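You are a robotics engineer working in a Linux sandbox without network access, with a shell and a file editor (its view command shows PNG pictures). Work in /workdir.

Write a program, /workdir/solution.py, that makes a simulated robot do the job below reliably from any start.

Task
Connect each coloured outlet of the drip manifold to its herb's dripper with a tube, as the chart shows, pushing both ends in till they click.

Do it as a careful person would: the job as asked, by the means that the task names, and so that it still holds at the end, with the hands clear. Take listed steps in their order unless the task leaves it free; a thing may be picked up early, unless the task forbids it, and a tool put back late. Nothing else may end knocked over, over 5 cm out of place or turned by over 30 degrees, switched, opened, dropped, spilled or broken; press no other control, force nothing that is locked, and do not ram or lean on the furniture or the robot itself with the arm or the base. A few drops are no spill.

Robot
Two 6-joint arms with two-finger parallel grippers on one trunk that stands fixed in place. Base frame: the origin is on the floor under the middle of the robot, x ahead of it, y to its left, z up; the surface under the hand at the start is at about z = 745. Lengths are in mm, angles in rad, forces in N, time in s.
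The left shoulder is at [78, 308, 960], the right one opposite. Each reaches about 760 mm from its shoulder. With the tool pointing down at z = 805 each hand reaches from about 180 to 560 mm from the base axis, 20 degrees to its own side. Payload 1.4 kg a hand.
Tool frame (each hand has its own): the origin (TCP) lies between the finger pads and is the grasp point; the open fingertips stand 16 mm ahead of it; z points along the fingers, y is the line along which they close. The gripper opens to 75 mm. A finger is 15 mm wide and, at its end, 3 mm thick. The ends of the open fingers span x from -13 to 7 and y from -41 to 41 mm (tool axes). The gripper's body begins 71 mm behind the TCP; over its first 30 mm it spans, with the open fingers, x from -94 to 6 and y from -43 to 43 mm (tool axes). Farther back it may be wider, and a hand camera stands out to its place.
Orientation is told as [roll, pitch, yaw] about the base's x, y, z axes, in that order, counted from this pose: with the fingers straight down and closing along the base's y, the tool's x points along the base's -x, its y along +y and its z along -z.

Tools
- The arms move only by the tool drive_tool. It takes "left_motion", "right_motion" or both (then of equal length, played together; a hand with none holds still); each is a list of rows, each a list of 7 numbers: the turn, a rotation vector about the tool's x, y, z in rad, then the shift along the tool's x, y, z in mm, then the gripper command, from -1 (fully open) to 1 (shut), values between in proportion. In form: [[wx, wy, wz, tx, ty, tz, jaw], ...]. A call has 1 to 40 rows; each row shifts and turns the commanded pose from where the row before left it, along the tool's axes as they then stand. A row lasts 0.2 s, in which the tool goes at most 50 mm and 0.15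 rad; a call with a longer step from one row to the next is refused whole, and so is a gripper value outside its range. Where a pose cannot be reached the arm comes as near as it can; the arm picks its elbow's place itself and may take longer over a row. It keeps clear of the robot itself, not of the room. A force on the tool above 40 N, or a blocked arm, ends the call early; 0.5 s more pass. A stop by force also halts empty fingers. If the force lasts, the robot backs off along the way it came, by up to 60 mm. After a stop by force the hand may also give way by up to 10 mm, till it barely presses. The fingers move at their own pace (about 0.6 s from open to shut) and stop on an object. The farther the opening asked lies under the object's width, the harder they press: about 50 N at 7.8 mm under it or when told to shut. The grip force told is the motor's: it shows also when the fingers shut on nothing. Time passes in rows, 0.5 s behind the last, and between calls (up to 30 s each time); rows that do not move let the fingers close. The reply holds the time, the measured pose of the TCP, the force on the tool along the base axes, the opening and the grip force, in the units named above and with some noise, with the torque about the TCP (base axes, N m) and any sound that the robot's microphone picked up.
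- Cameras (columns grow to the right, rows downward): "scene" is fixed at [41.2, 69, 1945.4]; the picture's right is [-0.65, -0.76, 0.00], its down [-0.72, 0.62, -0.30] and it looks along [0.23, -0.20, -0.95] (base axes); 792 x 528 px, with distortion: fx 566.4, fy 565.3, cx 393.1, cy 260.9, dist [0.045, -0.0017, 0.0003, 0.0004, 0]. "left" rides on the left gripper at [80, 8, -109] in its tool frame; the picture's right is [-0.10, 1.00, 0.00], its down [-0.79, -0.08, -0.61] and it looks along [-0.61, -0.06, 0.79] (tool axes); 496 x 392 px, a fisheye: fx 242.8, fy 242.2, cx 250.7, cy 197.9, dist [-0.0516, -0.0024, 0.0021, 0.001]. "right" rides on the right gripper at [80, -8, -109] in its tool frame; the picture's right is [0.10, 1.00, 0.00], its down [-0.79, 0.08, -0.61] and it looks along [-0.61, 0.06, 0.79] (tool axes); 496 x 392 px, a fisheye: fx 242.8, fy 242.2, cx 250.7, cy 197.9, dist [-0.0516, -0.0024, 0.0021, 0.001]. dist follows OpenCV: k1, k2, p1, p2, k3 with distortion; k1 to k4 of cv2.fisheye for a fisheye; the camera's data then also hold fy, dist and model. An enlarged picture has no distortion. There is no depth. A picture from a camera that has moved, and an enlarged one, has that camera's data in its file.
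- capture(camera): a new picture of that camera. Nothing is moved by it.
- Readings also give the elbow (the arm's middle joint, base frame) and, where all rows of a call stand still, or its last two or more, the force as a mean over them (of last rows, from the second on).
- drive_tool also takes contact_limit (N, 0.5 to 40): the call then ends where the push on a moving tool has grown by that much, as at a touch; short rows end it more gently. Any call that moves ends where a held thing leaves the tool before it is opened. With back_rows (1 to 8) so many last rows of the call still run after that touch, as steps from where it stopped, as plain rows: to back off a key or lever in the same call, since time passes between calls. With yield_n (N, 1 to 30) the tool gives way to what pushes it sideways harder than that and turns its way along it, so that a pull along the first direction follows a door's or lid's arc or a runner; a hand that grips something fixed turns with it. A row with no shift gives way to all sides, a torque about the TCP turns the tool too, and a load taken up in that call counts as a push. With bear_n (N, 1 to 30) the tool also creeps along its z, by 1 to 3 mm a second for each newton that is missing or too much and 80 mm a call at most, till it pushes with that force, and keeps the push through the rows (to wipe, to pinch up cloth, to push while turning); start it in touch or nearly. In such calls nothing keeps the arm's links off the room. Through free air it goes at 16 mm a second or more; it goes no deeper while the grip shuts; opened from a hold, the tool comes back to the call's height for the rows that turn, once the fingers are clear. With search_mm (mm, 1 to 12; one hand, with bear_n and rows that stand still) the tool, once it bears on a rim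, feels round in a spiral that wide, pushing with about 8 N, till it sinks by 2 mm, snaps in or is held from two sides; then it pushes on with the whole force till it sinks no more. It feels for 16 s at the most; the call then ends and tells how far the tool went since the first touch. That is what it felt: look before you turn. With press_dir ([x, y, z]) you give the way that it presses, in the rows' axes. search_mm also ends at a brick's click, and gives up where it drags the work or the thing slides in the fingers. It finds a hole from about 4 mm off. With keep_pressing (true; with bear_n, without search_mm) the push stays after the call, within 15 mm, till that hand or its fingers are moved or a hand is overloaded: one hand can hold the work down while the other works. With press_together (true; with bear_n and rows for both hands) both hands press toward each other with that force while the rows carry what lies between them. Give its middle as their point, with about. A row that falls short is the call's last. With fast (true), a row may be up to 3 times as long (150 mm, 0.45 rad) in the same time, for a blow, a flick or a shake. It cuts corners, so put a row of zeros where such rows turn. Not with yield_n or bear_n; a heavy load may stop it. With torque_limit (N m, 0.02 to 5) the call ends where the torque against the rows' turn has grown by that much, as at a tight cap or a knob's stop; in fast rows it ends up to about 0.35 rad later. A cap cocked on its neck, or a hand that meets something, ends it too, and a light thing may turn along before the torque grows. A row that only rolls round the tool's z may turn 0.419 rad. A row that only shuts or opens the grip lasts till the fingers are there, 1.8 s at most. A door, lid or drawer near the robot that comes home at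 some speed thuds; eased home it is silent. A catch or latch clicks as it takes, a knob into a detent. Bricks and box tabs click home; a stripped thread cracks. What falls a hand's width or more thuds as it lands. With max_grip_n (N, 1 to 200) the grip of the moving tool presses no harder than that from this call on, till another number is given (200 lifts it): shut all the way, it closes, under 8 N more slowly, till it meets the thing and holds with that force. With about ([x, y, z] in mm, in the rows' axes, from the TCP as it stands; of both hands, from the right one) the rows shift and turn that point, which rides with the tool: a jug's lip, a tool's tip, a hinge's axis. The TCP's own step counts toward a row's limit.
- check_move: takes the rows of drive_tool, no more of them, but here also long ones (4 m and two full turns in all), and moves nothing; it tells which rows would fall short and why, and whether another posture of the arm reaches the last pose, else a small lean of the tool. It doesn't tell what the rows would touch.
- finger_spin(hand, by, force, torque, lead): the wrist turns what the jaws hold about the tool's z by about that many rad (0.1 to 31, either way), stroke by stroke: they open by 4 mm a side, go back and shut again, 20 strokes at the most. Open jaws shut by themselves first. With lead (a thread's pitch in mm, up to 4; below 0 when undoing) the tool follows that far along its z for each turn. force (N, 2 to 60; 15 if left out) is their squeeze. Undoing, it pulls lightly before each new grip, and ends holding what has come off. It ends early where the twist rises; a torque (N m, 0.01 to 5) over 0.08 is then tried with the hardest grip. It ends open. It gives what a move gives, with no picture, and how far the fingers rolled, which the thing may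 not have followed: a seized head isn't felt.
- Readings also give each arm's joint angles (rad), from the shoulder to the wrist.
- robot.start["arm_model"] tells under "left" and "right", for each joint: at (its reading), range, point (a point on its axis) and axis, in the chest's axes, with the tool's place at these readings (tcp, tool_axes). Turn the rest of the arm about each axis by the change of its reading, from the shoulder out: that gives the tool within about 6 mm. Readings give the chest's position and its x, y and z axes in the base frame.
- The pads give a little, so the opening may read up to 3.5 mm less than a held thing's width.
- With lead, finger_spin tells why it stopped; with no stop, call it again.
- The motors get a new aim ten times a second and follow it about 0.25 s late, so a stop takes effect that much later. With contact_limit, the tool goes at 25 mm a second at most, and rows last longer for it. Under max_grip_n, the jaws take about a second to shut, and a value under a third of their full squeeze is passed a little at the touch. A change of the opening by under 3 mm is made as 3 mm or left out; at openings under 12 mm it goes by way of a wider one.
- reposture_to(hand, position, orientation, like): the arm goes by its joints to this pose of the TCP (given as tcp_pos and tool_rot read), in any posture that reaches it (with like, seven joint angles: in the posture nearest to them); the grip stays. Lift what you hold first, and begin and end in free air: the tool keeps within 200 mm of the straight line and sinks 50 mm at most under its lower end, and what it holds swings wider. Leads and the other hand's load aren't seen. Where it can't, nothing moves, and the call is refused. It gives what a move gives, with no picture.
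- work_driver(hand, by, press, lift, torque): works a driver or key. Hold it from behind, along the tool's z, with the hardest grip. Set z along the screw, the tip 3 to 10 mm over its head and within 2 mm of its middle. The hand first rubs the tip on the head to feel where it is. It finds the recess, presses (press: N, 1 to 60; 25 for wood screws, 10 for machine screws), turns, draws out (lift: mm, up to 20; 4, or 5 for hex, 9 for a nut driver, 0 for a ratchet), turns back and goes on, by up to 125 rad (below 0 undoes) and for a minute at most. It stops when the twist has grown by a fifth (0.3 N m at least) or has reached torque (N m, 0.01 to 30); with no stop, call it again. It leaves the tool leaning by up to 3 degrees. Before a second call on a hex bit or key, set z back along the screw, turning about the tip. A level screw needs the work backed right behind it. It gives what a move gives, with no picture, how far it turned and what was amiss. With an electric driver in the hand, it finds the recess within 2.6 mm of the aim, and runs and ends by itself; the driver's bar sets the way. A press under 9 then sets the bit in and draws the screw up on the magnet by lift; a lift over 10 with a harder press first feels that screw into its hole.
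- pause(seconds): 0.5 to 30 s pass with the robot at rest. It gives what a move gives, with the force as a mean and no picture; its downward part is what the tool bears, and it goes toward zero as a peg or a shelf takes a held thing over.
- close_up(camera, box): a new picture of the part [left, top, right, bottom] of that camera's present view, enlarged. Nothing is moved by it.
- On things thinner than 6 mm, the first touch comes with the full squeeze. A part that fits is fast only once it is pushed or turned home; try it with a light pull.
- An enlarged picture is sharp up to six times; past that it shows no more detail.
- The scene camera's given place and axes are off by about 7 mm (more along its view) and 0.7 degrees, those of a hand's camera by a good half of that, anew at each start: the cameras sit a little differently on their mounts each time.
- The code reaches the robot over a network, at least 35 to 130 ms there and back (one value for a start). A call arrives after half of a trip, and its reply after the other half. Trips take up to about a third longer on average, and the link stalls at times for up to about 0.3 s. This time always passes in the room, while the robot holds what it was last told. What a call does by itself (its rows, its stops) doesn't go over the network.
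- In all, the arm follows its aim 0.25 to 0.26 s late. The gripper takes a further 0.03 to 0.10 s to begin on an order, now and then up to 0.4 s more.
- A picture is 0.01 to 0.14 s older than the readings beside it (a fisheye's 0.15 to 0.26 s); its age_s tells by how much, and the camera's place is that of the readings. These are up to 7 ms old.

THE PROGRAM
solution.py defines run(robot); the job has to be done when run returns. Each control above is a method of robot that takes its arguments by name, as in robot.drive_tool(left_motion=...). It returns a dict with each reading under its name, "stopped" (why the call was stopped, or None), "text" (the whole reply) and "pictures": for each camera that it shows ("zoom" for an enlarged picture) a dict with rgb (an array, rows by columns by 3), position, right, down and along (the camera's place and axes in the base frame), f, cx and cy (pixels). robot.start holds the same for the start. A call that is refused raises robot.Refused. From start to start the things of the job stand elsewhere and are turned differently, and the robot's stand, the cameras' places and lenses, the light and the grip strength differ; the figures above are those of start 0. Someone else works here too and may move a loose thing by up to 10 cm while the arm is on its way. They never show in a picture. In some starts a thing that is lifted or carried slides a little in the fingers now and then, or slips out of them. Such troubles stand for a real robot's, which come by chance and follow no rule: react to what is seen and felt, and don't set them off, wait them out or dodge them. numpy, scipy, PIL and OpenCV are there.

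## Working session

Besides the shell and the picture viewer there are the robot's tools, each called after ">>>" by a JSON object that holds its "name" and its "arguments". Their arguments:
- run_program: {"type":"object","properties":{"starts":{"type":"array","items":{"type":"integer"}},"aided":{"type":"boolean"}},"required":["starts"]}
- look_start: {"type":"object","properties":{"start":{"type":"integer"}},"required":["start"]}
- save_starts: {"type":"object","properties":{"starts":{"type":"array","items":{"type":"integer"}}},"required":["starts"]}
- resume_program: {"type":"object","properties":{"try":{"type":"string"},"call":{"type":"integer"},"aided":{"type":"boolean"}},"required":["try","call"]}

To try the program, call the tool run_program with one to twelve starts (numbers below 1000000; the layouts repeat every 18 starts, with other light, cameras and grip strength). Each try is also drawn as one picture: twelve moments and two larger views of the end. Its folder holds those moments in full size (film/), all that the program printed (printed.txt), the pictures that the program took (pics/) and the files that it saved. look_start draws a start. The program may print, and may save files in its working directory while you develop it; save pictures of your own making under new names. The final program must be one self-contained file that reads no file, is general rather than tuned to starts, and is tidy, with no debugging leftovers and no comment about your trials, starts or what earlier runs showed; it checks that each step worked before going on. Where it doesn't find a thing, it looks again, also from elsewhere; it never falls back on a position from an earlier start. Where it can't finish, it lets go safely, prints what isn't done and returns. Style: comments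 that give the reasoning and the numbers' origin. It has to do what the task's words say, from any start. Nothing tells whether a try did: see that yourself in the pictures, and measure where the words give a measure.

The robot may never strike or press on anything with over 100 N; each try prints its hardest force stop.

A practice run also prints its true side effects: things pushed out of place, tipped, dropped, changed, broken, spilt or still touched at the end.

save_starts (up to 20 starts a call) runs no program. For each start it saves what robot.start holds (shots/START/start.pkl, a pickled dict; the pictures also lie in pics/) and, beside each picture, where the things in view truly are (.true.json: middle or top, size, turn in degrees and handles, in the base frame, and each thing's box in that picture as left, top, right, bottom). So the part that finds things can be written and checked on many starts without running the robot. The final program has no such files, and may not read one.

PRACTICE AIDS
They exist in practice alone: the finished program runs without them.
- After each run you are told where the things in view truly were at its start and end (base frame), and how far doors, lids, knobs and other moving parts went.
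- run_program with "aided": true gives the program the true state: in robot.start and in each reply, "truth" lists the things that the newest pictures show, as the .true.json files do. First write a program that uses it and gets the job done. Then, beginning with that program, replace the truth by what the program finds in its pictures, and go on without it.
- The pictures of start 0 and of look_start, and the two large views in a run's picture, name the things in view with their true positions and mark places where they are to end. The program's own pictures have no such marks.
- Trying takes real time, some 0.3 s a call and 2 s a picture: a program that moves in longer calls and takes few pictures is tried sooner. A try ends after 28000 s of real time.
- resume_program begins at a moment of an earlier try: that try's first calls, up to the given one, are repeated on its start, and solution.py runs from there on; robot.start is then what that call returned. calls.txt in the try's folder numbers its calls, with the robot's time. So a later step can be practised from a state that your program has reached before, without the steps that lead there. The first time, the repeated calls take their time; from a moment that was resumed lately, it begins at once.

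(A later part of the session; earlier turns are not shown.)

```bash
cd /workdir && cat src/k_job.py
```

```text
# ---------------------------------------------------------------- the job

# Places to look for loose tubes, in the rig's frame: beside its ends first, then all around it.
BESIDE = [(-10, 335), (-10, -335)]
ELSEWHERE = [(20, -110), (20, 110), (200, 400), (200, -400), (0, 520), (0, -520), (150, 110), (150, -110)]
# Poses to see the rig from, for the left hand and mirrored for the right: x, y and z in the rig's frame, yaw and lean.
# They differ in every joint, so that the joints' offsets can be told apart.
SURVEY = [(50, 130, 185, 0, 22), (20, 170, 130, -100, 10), (70, -60, 175, 50, 30), (0, 150, 120, 0, -25),
          (20, 100, 140, 80, 20)]
# Where to look for a free end: degrees aside of where it was laid, the share of its span, and the strangeness that
# will do by then.
SEARCH = [(0, 1, 1), (0, 0.5, 1.5), (60, 0.9, 1.5), (-60, 0.9, 2), (120, 0.9, 2), (-120, 0.9, 2), (180, 0.9, 3)]
MOST_SETBACKS = 14      # for one tube; then it is given up and the others go on


def describe(pair):
    return f'the tube from outlet {pair[0] + 1} to dripper {pair[1] - COUNT + 1} (counted from the left)'


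class Survey(Plugging):
    """Finds the rig, calibrates the arms on it and reads the chart."""

    def __init__(self, robot):
        super().__init__(robot)
        self.reading = Reading()

    def scene(self, points=None):
        """The fixed camera's picture, enlarged to these points if they are given."""
        view = View(self.robot.capture(camera='scene')['pictures']['scene'])
        if points is None:
            return view
        return View(self.robot.close_up(camera='scene', box=view.box_around(points, 40))['pictures']['zoom'])

    def overviews(self):
        """Pictures of the whole table: the fixed camera's, and if that has not done, the hands'."""
        yield self.scene()
        for arm, side in zip(self.arms, (1, -1)):
            self.travel(arm, Pose([330, side * 200, CLEAR_HEIGHT + 30], tool_axes(-side * 20 * DEG, 20 * DEG)))
            yield View(self.robot.capture(camera=arm.hand)['pictures'][arm.hand])

    def sight_from(self, arm, x, y, z, yaw, lean):
        """Looks at the rig from this pose, or from as much farther to its own side as the arm needs. Returns the
        picture and the rig's pose in it; either may be None."""
        side = 1 if arm.hand == 'left' else -1
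        R = tool_axes(side * yaw * DEG, lean * DEG)
        poses = (Pose(self.rig([x, side * (y + out), z]), R) for out in range(0, 400, 25))
        pose = next((pose for pose in poses if self.room.cost(arm, pose, 75.) < 0.5), None)
        if pose is None:
            return None, None
        try:
            self.travel(arm, pose, TABLE + 200)
        except Trouble:
            return None, None
        view = arm.look()
        rig = arm.sight_rig(view)
        note('survey', view, rig=rig)  #dbg
        if rig:
            self.reading.see_outlets(view, rig, arm.hides())
        return view, rig

    def see_labels(self, arm, which):
        view = arm.look_closely(self.rig(LABELS[which]), 45)
        self.reading.see_labels(view, self.rig, arm.hides())
        note('labels', view, rig=self.rig)  #dbg

    def calibrate(self, arm):
        """Lets a hand see the rig in several postures; the low ones only once a high one has borne out its place."""
        sightings = 0
        for i, pose in enumerate(SURVEY):
            if sightings or pose[2] > 170:
                rig = self.sight_from(arm, *pose)[1]
                sightings += rig is not None
                if rig and i == 0:
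                    self.see_labels(arm, slice(0, 4) if arm.hand == 'left' else slice(3, 7))
        return sightings >= 2

    def see_chart(self, view, rig, enlarged, hidden=None):
        """Finds the chart in a picture that shows the rig at this pose, and reads it in enlarged(its corners)."""
        chart, clarity = search_chart(view, rig)
        chart, quality = fit_chart(view, chart, hidden)
        if clarity > 0.4 and quality > 0.6:
            self.room.chart = self.room.chart or rig.inverse() @ chart
            view = enlarged(chart(np.vstack([DOTS, DOTS + NAME_TO * CHART_RIGHT])))
            self.reading.see_chart(view, fit_chart(view, chart, hidden)[0], hidden)

    def survey(self):
        for arm in self.arms:
            arm.drive(arm.path_through([PARKED], 45))
        for attempt, view in enumerate(self.overviews()):
            rig = search_rig(view)
            self.room = Room(Calibration(rig))
            print('rig', rig.t); self.robot.box = self.robot.box or view.box_around(rig([50, 0, 80]), 400)  #dbg
            for arm in self.arms:
                arm.calibration = self.room.calibration
            if attempt == 0:
                self.see_chart(view, rig, self.scene)
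            if all(map(self.calibrate, self.arms)):
                return
        raise Trouble('the manifold is not found')

    def read_chart(self):
        """Which outlet feeds which dripper. While that is in doubt, the hands look at chart and labels from nearer."""
        for y, arm in itertools.product((60, 160, -40), self.arms):
            pairs = self.reading.pairs()
            if pairs:
                return pairs
            view, _ = self.sight_from(arm, 130, y, 290, -10, 68)
            if view:
                self.see_chart(view, self.rig, lambda points: arm.look_closely(points, 30), arm.hides())
            rig = self.sight_from(arm, 30, y, 150, 0, 25)[1]
            for which in (slice(0, 3), slice(2, 5), slice(4, 7)) if rig else ():
                self.see_labels(arm, which)
        raise Trouble('the chart cannot be read')


class Job(Survey):
    """Connects one tube after the other."""

    def __init__(self, robot):
        super().__init__(robot)
        self.laid = {}            # for a socket, the azimuth in which its tube's free end should lie
        self.spoilt = []          # sockets and azimuths where a free end could not be had
        self.prospects = {}       # for a pair, what it would cost each arm to start its tube
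        self.tries = 0            # at the present free end since its tube was laid
        # Besides a step that fails, a picture that shows nothing usable may make the arithmetic on it fail.
        self.faults = (Trouble, robot.Refused, ValueError, LookupError, cv2.error)

    def look_for_loose(self, places):
        """Adds the loose tubes' connectors that are seen about these places."""
        within_reach = lambda point: any(norm((point - arm.kin.base)[:2]) < 540 for arm in self.arms)
        for x, y in places:
            target = self.rig([x, y, 0])
            try:
                arm, view = self.look_at(target, 0., arm=self.arms[int(y < 0)] if abs(y) > 300 else None)
            except Trouble:
                continue
            for connector in self.connectors_in(arm, view, lambda p: within_reach(p) and norm(p - target) < 230):
                if all(norm(middle_of(connector) - middle_of(other)) > 13 for other in self.loose):
                    self.loose.append(connector)
        print('loose', [(*self.rig.inverse()(c.t).round().astype(int).tolist(), round(azimuth_of(-c.z) / DEG)) for c in self.loose])  #dbg

    # ------------------------------------------------------------ the first end

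    def landings(self, room, pair, first):
        """landing_costs, with some more beside other connectors and where it has gone wrong before."""
        costs = landing_costs(room, self.arms, pair, first)
        for i, azimuth in enumerate(AZIMUTHS):
            middle = middle_of(landing(room, first, azimuth))
            costs[i] += tightness(min((norm(middle_of(c) - middle) for c in self.loose), default=np.inf), 0, 45)
        for socket, azimuth in self.spoilt:
            costs += (socket == first) * (0.7 + 1.5 * (np.abs(wrap(AZIMUTHS - azimuth)) < 12 * DEG))
        return costs

    def first_stands(self, room, pair):
        """From a socket in the middle, the free end may land on the rig or under the robot, out of the hands' reach.
        So the first end may also borrow one of the outer drippers for the time being."""
        outer = [socket for socket in room.free_sockets() if abs(SOCKETS[socket, 1]) > 100 and socket >= COUNT]
        return [stand for first in sorted({*pair, *outer})
                for stand in starting_stands(room, first, self.landings(room, pair, first))]

    def choose_tube(self, pairs, stands):
        """The arm and the loose connector for the first of these pairs, so that the later ones get theirs too.

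        Also tells whether that connector has to be moved to a better place first.
        """
        room = self.room
        for pair in pairs:
            if pair == pairs[0] or pair not in self.prospects:
                options = stands if pair == pairs[0] else self.first_stands(room, pair)
                self.prospects[pair] = [starting_cost(room, arm, options) for arm in self.arms]
            room = room.with_tube(pair, *pair)
        taking = np.array([[best_grasp(self.room, arm, c)[0] for c in self.loose] for arm in self.arms])
        sides = np.array([self.rig.inverse()(c.t)[1] for c in self.loose])
        moving = np.where(np.outer([1, -1], sides) > 0, 6., 30.)      # a tube is hardly moved to the other side
        moving += [min(8, *(any_grasp(self.room, arm, c)[0] for arm in self.arms)) if least == np.inf else 2
                   for c, least in zip(self.loose, taking.min(0))]
        starting = np.array([self.prospects[pair] for pair in pairs]).T
        # The more arches stand, the worse is a long way over them with a hanging tube.
        ways = np.array([sides - SOCKETS[list(pair), 1].mean() for pair in pairs])
        carrying = (1 + 0.4 * (len(self.room.arches) + np.arange(len(pairs))))[:, None] * (ways / 400) ** 2
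        urgency = np.where(np.arange(len(pairs)) == 0, 1.3, 1.)[:, None]      # one that lies badly has more room later
        costs = np.minimum(starting[:, :, None] + urgency * np.minimum(taking, moving)[:, None, :] + carrying, 100.)
        chosen = dict(zip(*linear_sum_assignment(costs.min(0) - 100. * (np.arange(len(pairs)) == 0)[:, None])))
        if 0 not in chosen or costs[:, 0, chosen[0]].min() >= 100:
            raise Trouble('no loose tube is within reach')
        which = costs[:, 0, chosen[0]].argmin()
        return self.arms[which], self.loose.pop(chosen[0]), taking[which, chosen[0]] == np.inf

    def start_tube(self, pairs, setbacks):
        """Plugs a loose tube in at one socket of the first pair; one that lies badly is only moved for now."""
        if setbacks or not self.loose:
            self.loose = []
            self.look_for_loose(BESIDE)
            if setbacks % 3 == 2 or len(self.loose) < len(pairs):
                self.look_for_loose(ELSEWHERE)
        stands = self.first_stands(self.room, pairs[0])
        arm, connector, lies_badly = self.choose_tube(pairs, stands)
        say('TUBE', pairs[0], arm.hand, np.round(self.prospects[pairs[0]], 1), self.rig.inverse()(connector.t), self.robot.n, self.robot.t)  #dbg
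        if lies_badly:
            self.move_end(connector)
            self.loose = []
        else:
            self.take(arm, connector)
            self.install_first(arm, stands)

    def install_first(self, arm, stands):
        self.tries = 0
        try:
            self.install(arm, stands)
        finally:
            if self.stand:
                self.laid[self.stand.socket] = self.stand.azimuth + 0.35 * wrap(self.stand.yaw - self.stand.azimuth)

    def move_end(self, connector, first=None, is_meant=None):
        """Takes a connector that lies badly in any way, and puts it down in a better place."""
        arm = min(self.arms, key=lambda arm: any_grasp(self.room, arm, connector)[0])
        say('MOVE', arm.hand, self.robot.n)  #dbg
        self.take(arm, connector, False, is_meant)
        self.put_down(arm, first)

    def put_down(self, arm, first):
        """Lays the held end where it can be taken well; first is where the tube's other end is plugged in, if so."""
        if first is None:
            bed, pose = best_bed(self.room, arm, self.arms, self.held, self.loose)
        else:
            costs = self.landings(self.room, self.pair, first)
            now = azimuth_of(arm.pose.t - self.rig(SOCKETS[first]))
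            costs = (np.roll(costs, 1) + costs + np.roll(costs, -1)) / 3      # it may come down 5 degrees off
            costs += np.minimum(laying_costs(self.room, first), 4) + (wrap(AZIMUTHS - now) / (150 * DEG)) ** 2
            beds = [(min(cost, 50), landing(self.room, first, azimuth)) for cost, azimuth in zip(costs, AZIMUTHS)]
            beds = [bed for bed in beds if lands_freely(self.room, bed[1])]
            bed, pose = best_release(self.room, arm, self.held, beds)
        if pose is None:
            raise Trouble('there is no place to put the tube')
        say('  put down at', self.rig.inverse()(bed.t), round(azimuth_of(-bed.z) / DEG), self.robot.n)  #dbg
        self.attempt = pose
        if first is None:
            self.lower_toward(arm, pose, azimuth_of(-bed.z), 340)
        else:
            self.laid[first] = azimuth_of(bed.z)
            self.swing(arm, first, pose)
        self.attempt = None
        self.let_go(arm)

    # ------------------------------------------------------------ the second end

    def strangeness(self, first, connector):
        """How little this looks like the free end of the tube at first: under 1 it does, over 3 it cannot be.

        That end lies some 230 mm from the plug and leans on its spigot, and the tube leads from its tail to the plug.
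        """
        anchor = self.rig(SOCKETS[first])
        out = (middle_of(connector) - anchor) * [1, 1, 0]
        askew = norm(cross(unit(out), connector.z * [1, 1, 0])) + 2 * max(0., -unit(out) @ connector.z)
        flat = connector.z[2] > -0.2
        among_loose = abs(self.rig.inverse()(connector.t)[1]) > 255
        known = any(norm(middle_of(connector) - middle_of(other)) < 14 for other in self.loose)
        doubt = max(0., 170 - norm(out)) / 120 + 1.5 * askew + 0.3 * flat
        return max(0., norm(connector([0, 0, -60]) - anchor) - 235) / 15 + known * (1 + 2 * flat) \
            + (2 * doubt if flat and among_loose else min(doubt, 2.5))

    def find_free_end(self, first, arm):
        """The other connector of the tube that is plugged in at first, or None."""
        anchor, seen = self.rig(SOCKETS[first]), []
        strangeness = functools.partial(self.strangeness, first)
        for turn, reach, enough in SEARCH:
            azimuth = self.laid[first] + turn * DEG
            target = anchor + reach * SPAN[first >= COUNT] * heading(azimuth)
            try:
                arm, view = self.look_at(np.array([*target[:2], TABLE]), azimuth + np.pi, arm=arm)
                seen += self.connectors_in(arm, view, lambda point: norm((point - anchor)[:2]) < 350)
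            except Trouble:
                pass
            print('  candidates', [(round(float(strangeness(c)), 1), *self.rig.inverse()(c.t).round().astype(int).tolist()) for c in seen])  #dbg
            if min(map(strangeness, seen), default=enough) < enough:
                return min(seen, key=strangeness)
        return None

    def finish_tube(self, first):
        """Takes the free end of the tube that is plugged in at first and plugs it in. An end that lies badly is moved;
        where that cannot be done or things keep failing, the tube is pulled out and laid anew."""
        self.tries += 1
        onward = onward_costs(self.room, self.arms, self.pair, first)
        if self.tries % 5 == 0 or all(second is None for _, second in onward.values()):
            return self.lay_again(first)
        cost = lambda arm, c: best_grasp(self.room, arm, c)[0] + onward[arm][0]
        expected = landing(self.room, first, self.laid[first])
        likeliest = min(self.arms, key=lambda arm: min(cost(arm, expected), 9 + onward[arm][0]))
        connector = self.find_free_end(first, likeliest)
        if connector is None:
            return self.lay_again(first)
        arm = min(self.arms, key=lambda arm: cost(arm, connector))
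        d = connector.t - self.rig(SOCKETS[first]); say(' E2', arm.hand, self.robot.n, 'landed', round(norm(d[:2])), 'err', round(wrap(azimuth_of(d) - self.laid[first]) / DEG), 'tilt', round(tilt_of(connector) / DEG), 'askew', round(wrap(azimuth_of(connector.z) - azimuth_of(d)) / DEG), 'cost', round(cost(arm, connector), 1))  #dbg
        self.laid[first] = azimuth_of(connector.t - self.rig(SOCKETS[first]))
        is_meant = lambda c: self.strangeness(first, c) < 3
        if cost(arm, connector) < np.inf:
            self.take(arm, connector, is_meant=is_meant)
            return self.install(arm, tethered_stands(self.room, first, onward[arm][1]), first)
        if self.tries % 5 > 2 or min(any_grasp(self.room, arm, connector)[0] for arm in self.arms) > 5:
            return self.lay_again(first)
        self.spoilt.append((first, self.laid[first]))
        self.move_end(connector, first, is_meant)

    def lay_again(self, first):
        self.spoilt.append((first, self.laid[first]))
        room = self.room.with_tube(self.pair)
        stands, holds = self.first_stands(room, self.pair), pulling_stands(room, first, self.laid[first])
        pulls = {arm: best_plugging(room, arm, holds) for arm in self.arms}
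        starting = lambda arm: min(starting_cost(room, arm, stands), 50)
        arm = cheapest([(pulls[arm][0], arm) for arm in self.arms], starting)[1]
        if arm is None:
            raise Trouble('the tube cannot be pulled out')
        say('RELAY', arm.hand, self.robot.n)  #dbg
        self.unplug(arm, *pulls[arm][1:])
        self.install_first(arm, stands)

    def shift_end(self, kept, borrowed):
        """Moves the end that is in a borrowed socket to its own."""
        cost, arm, stand, slant = best_shift(self.room, self.arms, self.pair, kept, borrowed)
        if cost == np.inf:
            raise Trouble('the tube cannot be pulled out')
        say(f'SHIFT {arm.hand} {borrowed} cost {cost:.1f} yaw {wrap(stand.yaw) / DEG:.0f} az {wrap(stand.azimuth) / DEG:.0f} slant {slant / DEG:.0f}', self.robot.n)  #dbg
        self.laid[kept] = stand.azimuth + np.pi
        self.unplug(arm, stand, slant)
        self.install(arm, tethered_stands(self.room, kept, partner(self.pair, kept)), kept)

    # ------------------------------------------------------------ all of it

    def recover(self):
        """After a step that failed: whatever the hand still holds is put down, and the hand goes up.

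        A loose tube is let go on the table only: dropped, it might end on the floor. Where the way up is barred, the
        camera has caught under an arch, and the hand backs out toward its palm's side.
        """
        arm = self.working
        self.note_failure()
        for tries in range(5 if arm else 0):
            try:
                if tries:
                    back = -25 * tries * unit(arm.pose.R[:, 0] * [1, 1, 0])
                    arm.move(Pose(arm.pose.t + back, arm.pose.R), speed=15, free=False)
                if self.held and arm.width > 1.5 and not self.grips_plug(arm) and tries < 2:
                    arm.grip(JAW_SHUT, max_grip_n=200 if arm.width > 9 else 25)
                    self.lift(arm, 30)
                    self.put_down(arm, min(self.room.tubes[self.pair], default=None))
                else:
                    self.let_go(arm)
                return arm.move(self.above(arm, arm.pose, CLEAR_HEIGHT), speed=25)
            except self.faults:
                say('  recover:', traceback.format_exc()[-200:], self.robot.n)  #dbg
                self.note_failure()

    def grips_plug(self, arm):
        return any(norm(arm.pose(PINCH) - self.rig(SOCKETS[i]) - OVERHANG * UP) < 15 for i in self.room.filled)

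    def inspect(self):
        """Looks whether the plugs are in their sockets. One that two pictures fail to show counts as come out."""
        for arm in self.arms:
            arm.pops = 0
        misses = dict.fromkeys(self.room.filled, 0)
        inside = np.array(list(itertools.product((-4, 4), (-4, 4), (8, 14, 20))))      # points within a plug's body
        for yaw, y in itertools.product(np.array([0, 40, -40]) * DEG, (110, -110)):
            doubtful = [i for i, count in misses.items() if count < 2 and SOCKETS[i, 1] * y >= 0]
            if not doubtful:
                continue
            arm, _ = self.look_at(self.rig([50, y, 70]), yaw, 330.)
            view = arm.look_closely(self.rig(SOCKETS[doubtful]), 45)
            note('inspect', view, rig=self.rig)  #dbg
            for i in doubtful:
                body = self.rig(SOCKETS[i] + inside)
                shown = body[view.shows(body) & ~arm.hides()(view, body)]
                teal = np.mean(coolness(view.sample(view.project(shown))) > 0.5) if len(shown) > 8 else None
                print('  inspect', i, teal)  #dbg
                if teal is not None and teal > 0.2:
                    del misses[i]
                elif teal is not None:
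                    misses[i] += 1
        for ends, i in itertools.product(self.room.tubes.values(), misses):
            if i in ends and misses[i] >= 2:
                say('POP', i, self.robot.n)  #dbg
                ends.remove(i)
                self.laid.update({other: azimuth_of(self.rig.R @ (SOCKETS[i] - SOCKETS[other])) for other in ends})

    def connect_all(self):
        """On each side the tubes go from the inner drippers outward, so that the hand always has a free side and outer
        drippers to borrow. One that is half done comes before all."""
        outward = lambda pair: (SOCKETS[pair[1], 1] >= 0, abs(SOCKETS[pair[1], 1]))
        pairs, tubes = sorted(self.room.tubes, key=outward), self.room.tubes
        setbacks, inspected = dict.fromkeys(pairs, 0), False
        is_blocked = lambda pair: self.room.filled & set(pair) - tubes[pair]
        progress = lambda: sum(len(ends) + len(ends & set(pair)) for pair, ends in tubes.items())
        while True:
            waiting = [pair for pair in pairs
                       if not self.room.is_joined(pair) and not is_blocked(pair) and setbacks[pair] < MOST_SETBACKS]
            if not waiting and inspected:
                return
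            self.pair = max(waiting, key=lambda pair: len(tubes[pair]), default=self.pair)
            ends = sorted(tubes[self.pair], key=lambda end: end not in self.pair)
            before, inspected = progress(), not waiting
            try:
                if not waiting or any(arm.pops for arm in self.arms):
                    self.inspect()
                elif len(ends) == 2:
                    self.shift_end(*ends)
                elif ends:
                    self.finish_tube(*ends)
                else:
                    self.start_tube(waiting, setbacks[self.pair])
            except self.faults as fault:
                print(f'Setback with {describe(self.pair)}: {fault}')
                say('TROUBLE', fault if isinstance(fault, Trouble) else traceback.format_exc(), self.robot.n); self.robot.film(); self.robot.trouble()  #dbg
                self.recover()
            setbacks[self.pair] += progress() <= before

    def clear_hands(self):
        """The hand that worked last lets go and returns to its side; the other is there already."""
        for _ in range(2):
            try:
                return self.working and self.park(self.working)
            except Trouble:
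                self.recover()


def run(robot):
    job = Job(robot)
    robot.job = job  #dbg
    try:
        job.survey()
        job.room.tubes = {pair: set() for pair in job.read_chart()}
    except job.faults as fault:
        print(f'Not done: no tube is connected, because {fault}.')
    else:
        job.connect_all()
        for pair in job.room.tubes:
            print('Done:' if job.room.is_joined(pair) else 'Not done:', describe(pair))
    job.clear_hands()
```

```bash
cd /workdir && cat src/i_steps.py src/g_room.py
```

```text
# ---------------------------------------------------------------- travelling, looking and taking

CLEAR_HEIGHT = TABLE + 250      # over the arches of plugged tubes


class Handling:
    """Travelling, looking, and taking and putting down connectors."""

    def __init__(self, robot):
        self.robot, self.arms = robot, [Arm(robot, hand) for hand in HANDS]
        self.room, self.working = None, None
        self.loose = []          # connectors of loose tubes, as last seen
        self.held = None         # the connector in the working hand, in tool axes
        self.attempt = None      # the tool pose that is to be avoided for a while if the present step fails

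    @property
    def rig(self):
        return self.room.calibration.rig()

    def note_failure(self):
        self.room.failures += [self.attempt] if self.attempt else []
        self.attempt = None

    def above(self, arm, pose, height):
        """The pose lifted to about this height. As far as the arm needs it, the fingers tip outward, and failing that
        the pose stays lower or comes nearer."""
        q, out = arm.joints_for(pose), unit((pose(WRIST) - arm.kin.base) * [1, 1, 0])
        least = 0.06 if q is None else np.clip(arm.kin.margin(q) - 0.01, 0.02, 0.06)
        options = itertools.product(np.arange(0, 73, 6) * DEG, range(0, 181, 30), (0, 30, 60, 100, -30))
        for tip, lower, nearer in sorted(options, key=lambda o: o[0] / (65 * DEG) + o[1] / 30 + abs(o[2]) / 28):
            place = [*(pose.t - nearer * out)[:2], max(height - lower, pose.t[2])]
            high = Pose(place, rot(cross(out, UP) * tip) @ pose.R)
            if arm.margin(high) > least and self.room.posture_cost(arm, arm.joints_for(high)) < 1.5:
                return high
        return pose

    def lift(self, arm, by):
        arm.move(self.above(arm, arm.pose, arm.pose.t[2] + by), speed=15, free=False)

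    def travel(self, arm, goal, height=CLEAR_HEIGHT):
        """Up, over and down to the goal. The other arm is parked first."""
        if self.working not in (None, arm):
            self.park(self.working)
        self.working = arm
        near = norm((goal.t - arm.pose.t)[:2]) < 60 and norm(rotvec(goal.R.T @ arm.pose.R)) < 0.8
        arm.move(*([] if near else [self.above(arm, arm.pose, height), self.above(arm, goal, height)]), goal)

    def park(self, arm):
        arm.move(self.above(arm, arm.pose, CLEAR_HEIGHT), Pose(*arm.kin.pose(PARKED)))
        self.working = None

    def look_at(self, target, yaw, distance=260., arm=None):
        """An arm and its picture of this place from near this yaw. The picture also refreshes the calibration."""
        likeliest = arm or self.arms[int(target[1] < 0)]
        turns, leans, poses = np.arange(-100, 101, 20) * DEG, np.arange(-20, 41, 10) * DEG, []
        for turn, lean, more in itertools.product(turns, leans, (0, 50)):
            R = tool_axes(yaw + turn, lean)      # the target shows beside the fingers
            poses.append(((turn / (60 * DEG)) ** 2 + ((lean + 10 * DEG) / (35 * DEG)) ** 2 + more / 100,
                          Pose(target - R @ (likeliest.mount.t + (distance + more) * unit([-0.2, 0, 1])), R)))
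        for arm in sorted(self.arms, key=lambda other: other is not likeliest):
            in_view = lambda pose: 3 * (body_distance(np.linspace(pose(arm.mount.t), target, 24)).min() < 5)
            pose = cheapest(poses, lambda pose: self.room.cost(arm, pose, 75., spare=12), in_view)[1]
            if pose:
                arm.jaw = JAW_OPEN
                self.travel(arm, pose)
                view = arm.look()
                arm.sight_rig(view)
                note('zone', view, rig=self.rig)  #dbg
                return arm, view
        raise Trouble('there is no pose to look from')

    def connectors_in(self, arm, view, wanted):
        """The connectors in this picture that are not plugged in; wanted tests a rough position beforehand."""
        plugs, fits = [placed(self.rig(SOCKETS[i]), -UP) for i in self.room.filled], []
        for spot in teal_spots(view):
            at_spot = lambda c: norm(view.project(middle_of(c)) - spot) < 7 * view.pixels_per_mm(c.t)
            if any(map(at_spot, plugs + distinct(view, fits))):
                continue
            connector, merit = connector_on_table(view, spot)
            if wanted(connector.t) and merit > 0.15:
                zoom = arm.look_closely(middle_of(connector), 45)
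                new = [(c, merit) for c, merit in fits_in(zoom, arm.hides())
                       if merit > 0.45 and zoom.shows(c([TIP, TAIL])).all()]
                fits += [(lowered(view, c) if is_clear(self.room, c) else c, merit) for c, merit in new]
                note('zoom', zoom, conns=distinct(zoom, new))  #dbg
        return distinct(view, fits, plugs)

    def see_resting(self, arm, connector):
        """A close look at a connector that should still be about where it was."""
        view = arm.look_closely(connector([TIP, TAIL]), 22)
        change = lambda c: norm(c.t - connector.t) / 100 + min(angle_between(c.z, connector.z) / 3, 0.3)
        found, merit = max(fits_in(view, arm.hides(), [connector]), key=lambda fit: fit[1] - change(fit[0]))
        note('rest', view, conn=found, tool=arm.pose, w=arm.width); print(f'  rest q {merit:.2f} tilt {tilt_of(found) / DEG:.0f} az {azimuth_of(found.z) / DEG:.0f}', self.rig.inverse()(found([0, 0, -10])), self.robot.near(found.t))  #dbg
        is_plug = any(norm(found.t - self.rig(SOCKETS[i])) < 12 and tilt_of(found) < 25 * DEG for i in self.room.filled)
        if merit < 0.3 or norm(found.t - connector.t) > 45 or is_plug:
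            raise Trouble('the connector is not where it was seen')
        return found

    def see_held(self, arm, guesses, top=None):
        """Looks how the connector sits in the hand. Returns the picture, which also shows a socket's top if given."""
        if arm.width < 9:
            raise Trouble('the connector is not in the hand')
        points = (arm.pose @ guesses[0])([TIP, TAIL])
        view = arm.look_closely(points if top is None else np.vstack([points, top, top - UP * 14]), 9)
        # A socket's hole looks just like the tip, so the tip counts only while it is seen well beside that.
        with_tip = top is None or angle_between(points[0] - view.position, top - view.position) > 3.5 * DEG
        held, quality = fit_held(view, arm.pose, guesses, arm.hides(), with_tip)
        c = arm.pose @ held; print(f'  held slant {slant_of(held) / DEG:.1f} lat {held.z[1] / DEG:.1f} face', held.t, f'over {overhang_of(held):.1f} q {quality:.2f} tilt {tilt_of(c) / DEG:.1f} w {arm.width}', self.robot.near(c.t))  #dbg
        if top is None or quality < 0.3: note('held', view, conn=c, tool=arm.pose, w=arm.width)  #dbg
        if quality < 0.25 and top is None:
            raise Trouble('the connector cannot be seen in the hand')
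        self.held = held if quality > 0.3 else guesses[0]      # at a socket, another tube may cover it
        return view

    def reach_for(self, arm, connector, grasp):
        """Brings the open fingers down around a connector. The hand may nudge the tube on the way, so it looks again.

        A connector that lies flat is only held well if the fingertips press on the table.
        """
        lead = np.zeros(3)
        for lift in (12, 5, 5):
            pose = grasp_pose(connector, grasp)
            arm.settle(raised(pose, lift), 1.5)
            down = Pose(pose.t + lead - UP, pose.R)
            arm.move(down, down, speed=8, free=False, force=-UP * 3. * (shallowness(connector, grasp) > 0.1), at=PINCH)
            lead += 0.7 * np.clip(pose(PINCH) - arm.pose(PINCH), -4, 4) * [1, 1, 0]
            connector = self.see_resting(arm, connector)
            miss = grasp_pose(connector, grasp)(PINCH) - arm.pose(PINCH)
            print(f'  miss {miss @ connector.z:.1f}', miss @ pose.R, arm.force)  #dbg
            if abs(miss @ connector.z) < 2 + 6 * (grasp.back > BODY_LENGTH) and norm(miss) < 4.5 + grasp.back / 16:
                break
        if norm(miss) > 8 + grasp.back / 16:
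            raise Trouble('the hand does not get down to the connector')
        return connector

    def take(self, arm, connector, for_plugging=True, is_meant=None):
        """Picks up a connector that was seen a moment ago; unless it is for plugging, any hold will do.

        is_meant tests, from close by, that it is the right one.
        """
        grasp = None
        for height in (60., 22.):
            grasp = (best_grasp if for_plugging else any_grasp)(self.room, arm, connector)[1] or grasp
            if grasp is None:
                raise Trouble('the connector cannot be reached')
            h = Pose(0 * UP, grasp.R).inverse() @ connector; print(f'  grasp slant {slant_of(h) / DEG:.0f} twist {h.z[1] / DEG:.0f} roll {grasp.R[2, 1] / DEG:.0f} lean {lean_of(grasp.R) / DEG:.0f} open {grasp.opening:.0f} back {grasp.back:.0f}')  #dbg
            self.attempt, arm.jaw = grasp_pose(connector, grasp), jaw_for(grasp.opening)
            self.travel(arm, self.above(arm, self.attempt, self.attempt.t[2] + height))
            connector = self.see_resting(arm, connector)
            if is_meant and not is_meant(connector):
                self.loose.append(connector)
                raise Trouble('this connector belongs to another tube')
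        for slack in range(3):
            connector = self.reach_for(arm, connector, grasp)
            seen = arm.pose.inverse() @ connector
            guesses = [held_as(slant_of(seen) + off * DEG, overhang_of(seen)) for off in (0, 10, -10)]
            arm.grip(JAW_SHUT, max_grip_n=200 if grasp.back < BODY_LENGTH else 25)
            self.held = guesses[0]
            if for_plugging and abs(arm.width - HELD_WIDTH) < 2:      # else a tube lies between pad and connector
                self.see_held(arm, guesses)
            fitting = abs(arm.width - HELD_WIDTH) < 2 and (holds_well(self.held, slack) or not for_plugging)
            if fitting or (grasp.back > BODY_LENGTH and 1.5 < arm.width < 7):
                self.attempt = None
                return self.lift(arm, 35)
            say('  REGRASP', arm.width, self.robot.n)  #dbg
            self.held = None
            arm.grip(jaw_for(grasp.opening))
            connector = self.see_resting(arm, connector)
        raise Trouble('the fingers get no good hold')

    def let_go(self, arm):
        self.held = None
        arm.grip(jaw_for(26))
        self.lift(arm, 60)

    def lower_toward(self, arm, goal, azimuth, reach):
        """Carries a loose tube to the goal so that it trails from there toward the azimuth.

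        The hanging end is set down up to reach mm away, a bit too far, and drawn in: that leaves the tube straight.
        The tube has to leave the hand well off the vertical meanwhile, or it may flop to any side.
        """
        slant, leaving = abs(slant_of(self.held)) / DEG, -held_as(leaving_slant(self.held)).z
        R = goal.R @ rot(EY * max(0., lean_of(goal.R) - max(leaving_slant(self.held) - 55 * DEG, 0)))
        # So far the hanging end is out and down from the hand; a part of the tube lies between the fingers.
        hangs_out, hangs_down = np.interp(slant, [30, 75], [100, 150]), np.interp(slant, [20, 75], [210, 250])
        options = []
        for out in np.arange(reach, 100, -20):
            most = np.arccos(np.clip((FRONT - self.rig.inverse()(goal.t)[0]) / out, -1, 1))      # stays over the table
            toward = heading(np.clip(wrap(azimuth), -most, most))
            spot = np.array([*(goal.t + out * toward)[:2], TABLE + hangs_down - 40])
            far = Pose(spot, R)
            for _ in range(3):
                far = self.above(arm, Pose(spot - hangs_out * unit(far.R @ leaving * [1, 1, 0]), R), spot[2] + 60)
            launch = far.R @ leaving * [1, 1, 0]
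            miss = norm((far.t + hangs_out * unit(launch) - spot)[:2])
            cost = (reach - out) / 60 + miss / 25 + 2 * (norm(launch) < 0.4)
            options.append((cost, far))
            if cost < (reach - out) / 60 + 0.2:
                break
        far = cheapest(options, lambda pose: 0.1 * self.room.posture_cost(arm, arm.joints_for(pose)))[1] \
            or self.above(arm, Pose(goal.t, R), TABLE + hangs_down)
        way = self.rig.inverse()(np.linspace(arm.pose.t, far.t, 12))
        height = TABLE + hangs_down + (230 if chord_distance(way, self.room.arches).min() < 110 else 90)
        say(f'  lower out {out:.0f} height {height - TABLE:.0f} far', self.rig.inverse()(far.t), f'launch {norm(launch):.2f} {azimuth_of(launch) / DEG:.0f}')  #dbg
        arm.move(self.above(arm, arm.pose, height), self.above(arm, far, height), speed=30)
        arm.move(far, speed=15)
        self.robot.pause(seconds=1.)      # the tube stops swinging
        self.robot.hanging(arm)  #dbg
        halfway = Pose(goal.t + 0.4 * (far.t - goal.t) * [1, 1, 0], R)
        arm.move(self.above(arm, halfway, goal.t[2] + 65), raised(goal, 15), goal, speed=20)

    def swing(self, arm, first, goal):
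        """Carries the free end of a tube that is plugged in at first to the goal, over the arches.

        The higher the hand goes, the nearer it has to stay to the plug, or the tube would pull on that.
        """
        anchor = self.rig(SOCKETS[first] + UP * BODY_LENGTH)

        def aloft(pose, within, height):
            out = (pose.t - anchor) * [1, 1, 0]
            nearer = Pose(pose.t - unit(out) * max(0., norm(out) - within), pose.R)
            return self.above(arm, nearer if arm.margin(nearer) > 0.02 else pose, anchor[2] + height)

        way = self.rig.inverse()(np.linspace(arm.pose.t, goal.t, 12))
        within, height = (115, 170) if chord_distance(way, self.room.arches).min() < 30 else (150, 120)
        # From the table the hand rises straight at first, past the planter's rim.
        rising = lambda pose: [self.above(arm, pose, TABLE + 105)] if pose.t[2] < TABLE + 80 else []
        climb = lambda pose: [*rising(pose), aloft(pose, 185, 85), aloft(pose, within, height)]
        arm.move(*climb(arm.pose), *climb(goal)[::-1], speed=25)
        arm.move(goal, speed=18)


# ---------------------------------------------------------------- what the hand has to keep clear of

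@functools.lru_cache
def hand_shape(opening):
    """Balls (centre in tool axes, radius) that outline the hand, so close that no socket fits between them.

    The fingers' outline was measured in pictures; the body's size is the data sheet's.
    """
    back = lambda z: np.interp(z, [-53, 16], [-94, -8])
    outline = [(x, z) for z in np.linspace(16, -53, 6) for x in np.linspace(back(z), 7, 2 - int(back(z) / 16))[1:]] \
        + [(back(z), z) for z in np.linspace(16, -53, 14)]
    fingers = [[x, side * (opening / 2 + finger_thickness(z)), z, 0] for side in (-1, 1) for x, z in outline]
    body = [[x, y, z, 0] for x in np.linspace(-94, 6, 7) for y in np.linspace(-43, 43, 6) for z in (-71, -101)
            if z == -71 or abs(y) == 43 or x in (-94, 6)]
    camera = [[20, 0, -108, 8], [40, 0, -108, 8], [60, 0, -110, 8], [86, 0, -122, 20]]
    wrist = [[-44, 0, -125, 35], [*WRIST, 40]]
    balls = np.array(fingers + body + camera + wrist, float)
    return balls[:, :3], balls[:, 3]


SIGHT_LINE = np.linspace([80, 0, -109], [8, 0, 28], 6)      # from the camera to a held connector's tip


def outside(*excess):
    """Distance to a box or cylinder from how far a point exceeds it in each of its directions; negative inside."""
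    excess = np.array(np.broadcast_arrays(*excess))
    return np.linalg.norm(np.maximum(excess, 0), axis=0) + np.minimum(excess.max(0), 0)


def between(value, low, high):
    return np.maximum(low - value, value - high)


def body_distance(points):
    """Distance to the robot's base plate and the arms' columns, sized by where check_move stops the hand."""
    x, y, z = points.T
    plate = outside(x - 163, np.abs(y) - 441, between(z, 809, 859))
    from_axis = np.hypot(x - 60, np.abs(y) - 300)
    foot, column = outside(from_axis - 110, between(z, 830, 868)), outside(from_axis - 64, between(z, 830, 985))
    return np.min([plate, foot, column], 0)


def rig_distance(points, filled, spared=None):
    """Distance of points in the rig's frame to manifold, planter, plants, plugs and all sockets but the spared one.

    The sizes were measured in pictures; the plants count as one box.
    """
    x, y, z = points.T
    pipe = outside(np.hypot(x, z - 24) - np.where(np.abs(y) > 193, 17.5, 14.5), between(y, -232, 262))
    feet = outside(np.abs(x) - 31, between(np.abs(y), 193, 215), z - 8)
    walls = np.maximum(between(x, 72, 232), np.abs(y) - 275)
    planter = np.minimum(outside(walls, z - 70), outside(between(walls, -10, 0), z - 80))
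    plants = outside(between(x, 162, 232), np.abs(y) - 255, z - 148)
    apart = np.hypot(x - SOCKETS[:, :1], y - SOCKETS[:, 1:2])
    sockets = outside(apart - 12.3, z - SOCKETS[:, 2:])[np.arange(len(SOCKETS)) != spared]
    plugs = outside(apart - BODY_RADIUS, z - SOCKETS[:, 2:] - BODY_LENGTH)[sorted(filled)]
    return np.min([pipe, feet, planter, plants, *sockets, *plugs], 0)


def chart_distance(points):
    """Distance of points in the chart's frame to its board and the stand behind that."""
    before = (points - DOTS[0]) @ cross(CHART_DOWN, CHART_RIGHT)
    return outside(before, between(points[:, 1], -300, 130), points[:, 2] - 275)


def arch_distance(points, pair):
    """Distance of points in the rig's frame to where the arch between two plugs may be, or the room under it.

    The tube leaves both plugs straight up, but the arch may lean to either side, mostly by less than 25 degrees.
    """
    a, b = SOCKETS[list(pair)] + UP * BODY_LENGTH
    span, along = norm((b - a)[:2]), unit((b - a) * [1, 1, 0])
    s = np.linspace(0, 1, 20)
    blend, rise = s * s * (3 - 2 * s), 215 - 0.55 * norm(b - a)
    x, z = (points - a) @ along, points[:, 2]
    height = np.interp(x, span * blend, a[2] + (b[2] - a[2]) * blend + 3 * s * (1 - s) * rise)
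    sway = np.tan(25 * DEG) * np.clip(z - np.interp(x, [0, span], [a[2], b[2]]), 0, 0.75 * rise)
    return outside(np.abs((points - a) @ cross(UP, along)) - sway, between(x, 0, span), z - height)


def chord_distance(points, pairs):
    """Level distance of points in the rig's frame to the nearest line between the sockets of one of the pairs."""
    lines = [np.linspace(*SOCKETS[list(pair), :2], 12) for pair in pairs] or [np.full((1, 2), 1e4)]
    return np.linalg.norm(np.atleast_2d(points)[:, None, :2] - np.vstack(lines), axis=2).min(1)


def tightness(value, least, ample):
    """A cost: nothing from ample on, 1 at least, and prohibitive below that."""
    return np.inf if value < least else (max(ample - value, 0) / (ample - least)) ** 2


class Room:
    """What stands on the table, and what it costs an arm to take a pose among it."""

    def __init__(self, calibration):
        self.calibration = calibration
        self.chart = None       # its pose in the rig's frame
        self.tubes = {}         # for each pair of the chart, the sockets in which its tube is plugged so far
        self.failures = []      # tool poses in which something has just gone wrong

    @property
    def filled(self):
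        return set().union(*self.tubes.values())

    @property
    def arches(self):
        return [ends for ends in self.tubes.values() if len(ends) == 2]

    def is_joined(self, pair):
        return self.tubes[pair] == set(pair)

    def with_tube(self, pair, *ends):
        """The room as it will be with the pair's tube plugged in at these sockets."""
        room = copy.copy(self)
        room.tubes = {**self.tubes, pair: set(ends)}
        return room

    def empty(self, socket):
        for ends in self.tubes.values():
            ends.discard(socket)

    def free_sockets(self):
        return sorted(set(range(len(SOCKETS))) - self.filled)

    def posture_cost(self, arm, q):
        """Nearness of these joint readings to the joints' limits and to the robot's body, which it avoids as if the
        fingers were wide open."""
        cost = tightness(arm.kin.margin(q), 0.02, 0.2) if q is not None else np.inf
        if cost < np.inf:
            centres, radii = hand_shape(75.)
            tcp, R, joints, _ = arm.kin.chain(q)
            clear = body_distance(np.vstack([centres @ R.T + tcp, joints[3]])) - np.r_[radii, 40]
            cost += tightness(clear.min(), 2, 16)
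        return cost

    def arch_cost(self, placement, opening):
        """The fingers may push an arch aside. But the camera's stalk would hook it, and it may hide the socket."""
        centres, radii = hand_shape(opening)
        points = placement(np.vstack([centres, SIGHT_LINE]))
        clear = np.min([arch_distance(points, pair) for pair in self.arches], 0) - np.r_[radii, [0] * len(SIGHT_LINE)]
        among, in_sight = np.split(np.clip((15 - clear) / 25, 0, 1), [len(centres)])
        camera = centres[:, 0] > 10
        return 3 * among[~camera].mean() + 5 * among[camera].max() ** 2 + 1.5 * in_sight.mean()

    def cost(self, arm, pose, opening, socket=None, spare=0.):
        """At a socket the fingertips' place is known best, so there they may come nearer to things than the rest."""
        cost = self.posture_cost(arm, arm.joints_for(pose))
        if cost < np.inf:
            centres, radii = hand_shape(opening)
            placement = self.calibration.rig().inverse() @ pose
            points = placement(centres)
            clear = rig_distance(points, self.filled, socket) + (1 if socket is None else 5) * (centres[:, 2] > 0)
            if self.chart:
                clear = np.minimum(clear, chart_distance(self.chart.inverse()(points)) - 15)
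            cost += 2 * tightness((clear - radii).min() - spare, 3, 14)
            cost += tightness((points[:, 2] - radii)[centres[:, 2] < -20].min(), 6, 24)
            cost += self.arch_cost(placement, opening) if self.arches and cost < np.inf else 0
            for other in self.failures:
                cost += 1.5 * (norm(pose.t - other.t) < 40) * np.exp(-(norm(rotvec(pose.R.T @ other.R)) / 0.45) ** 2)
        return cost
```

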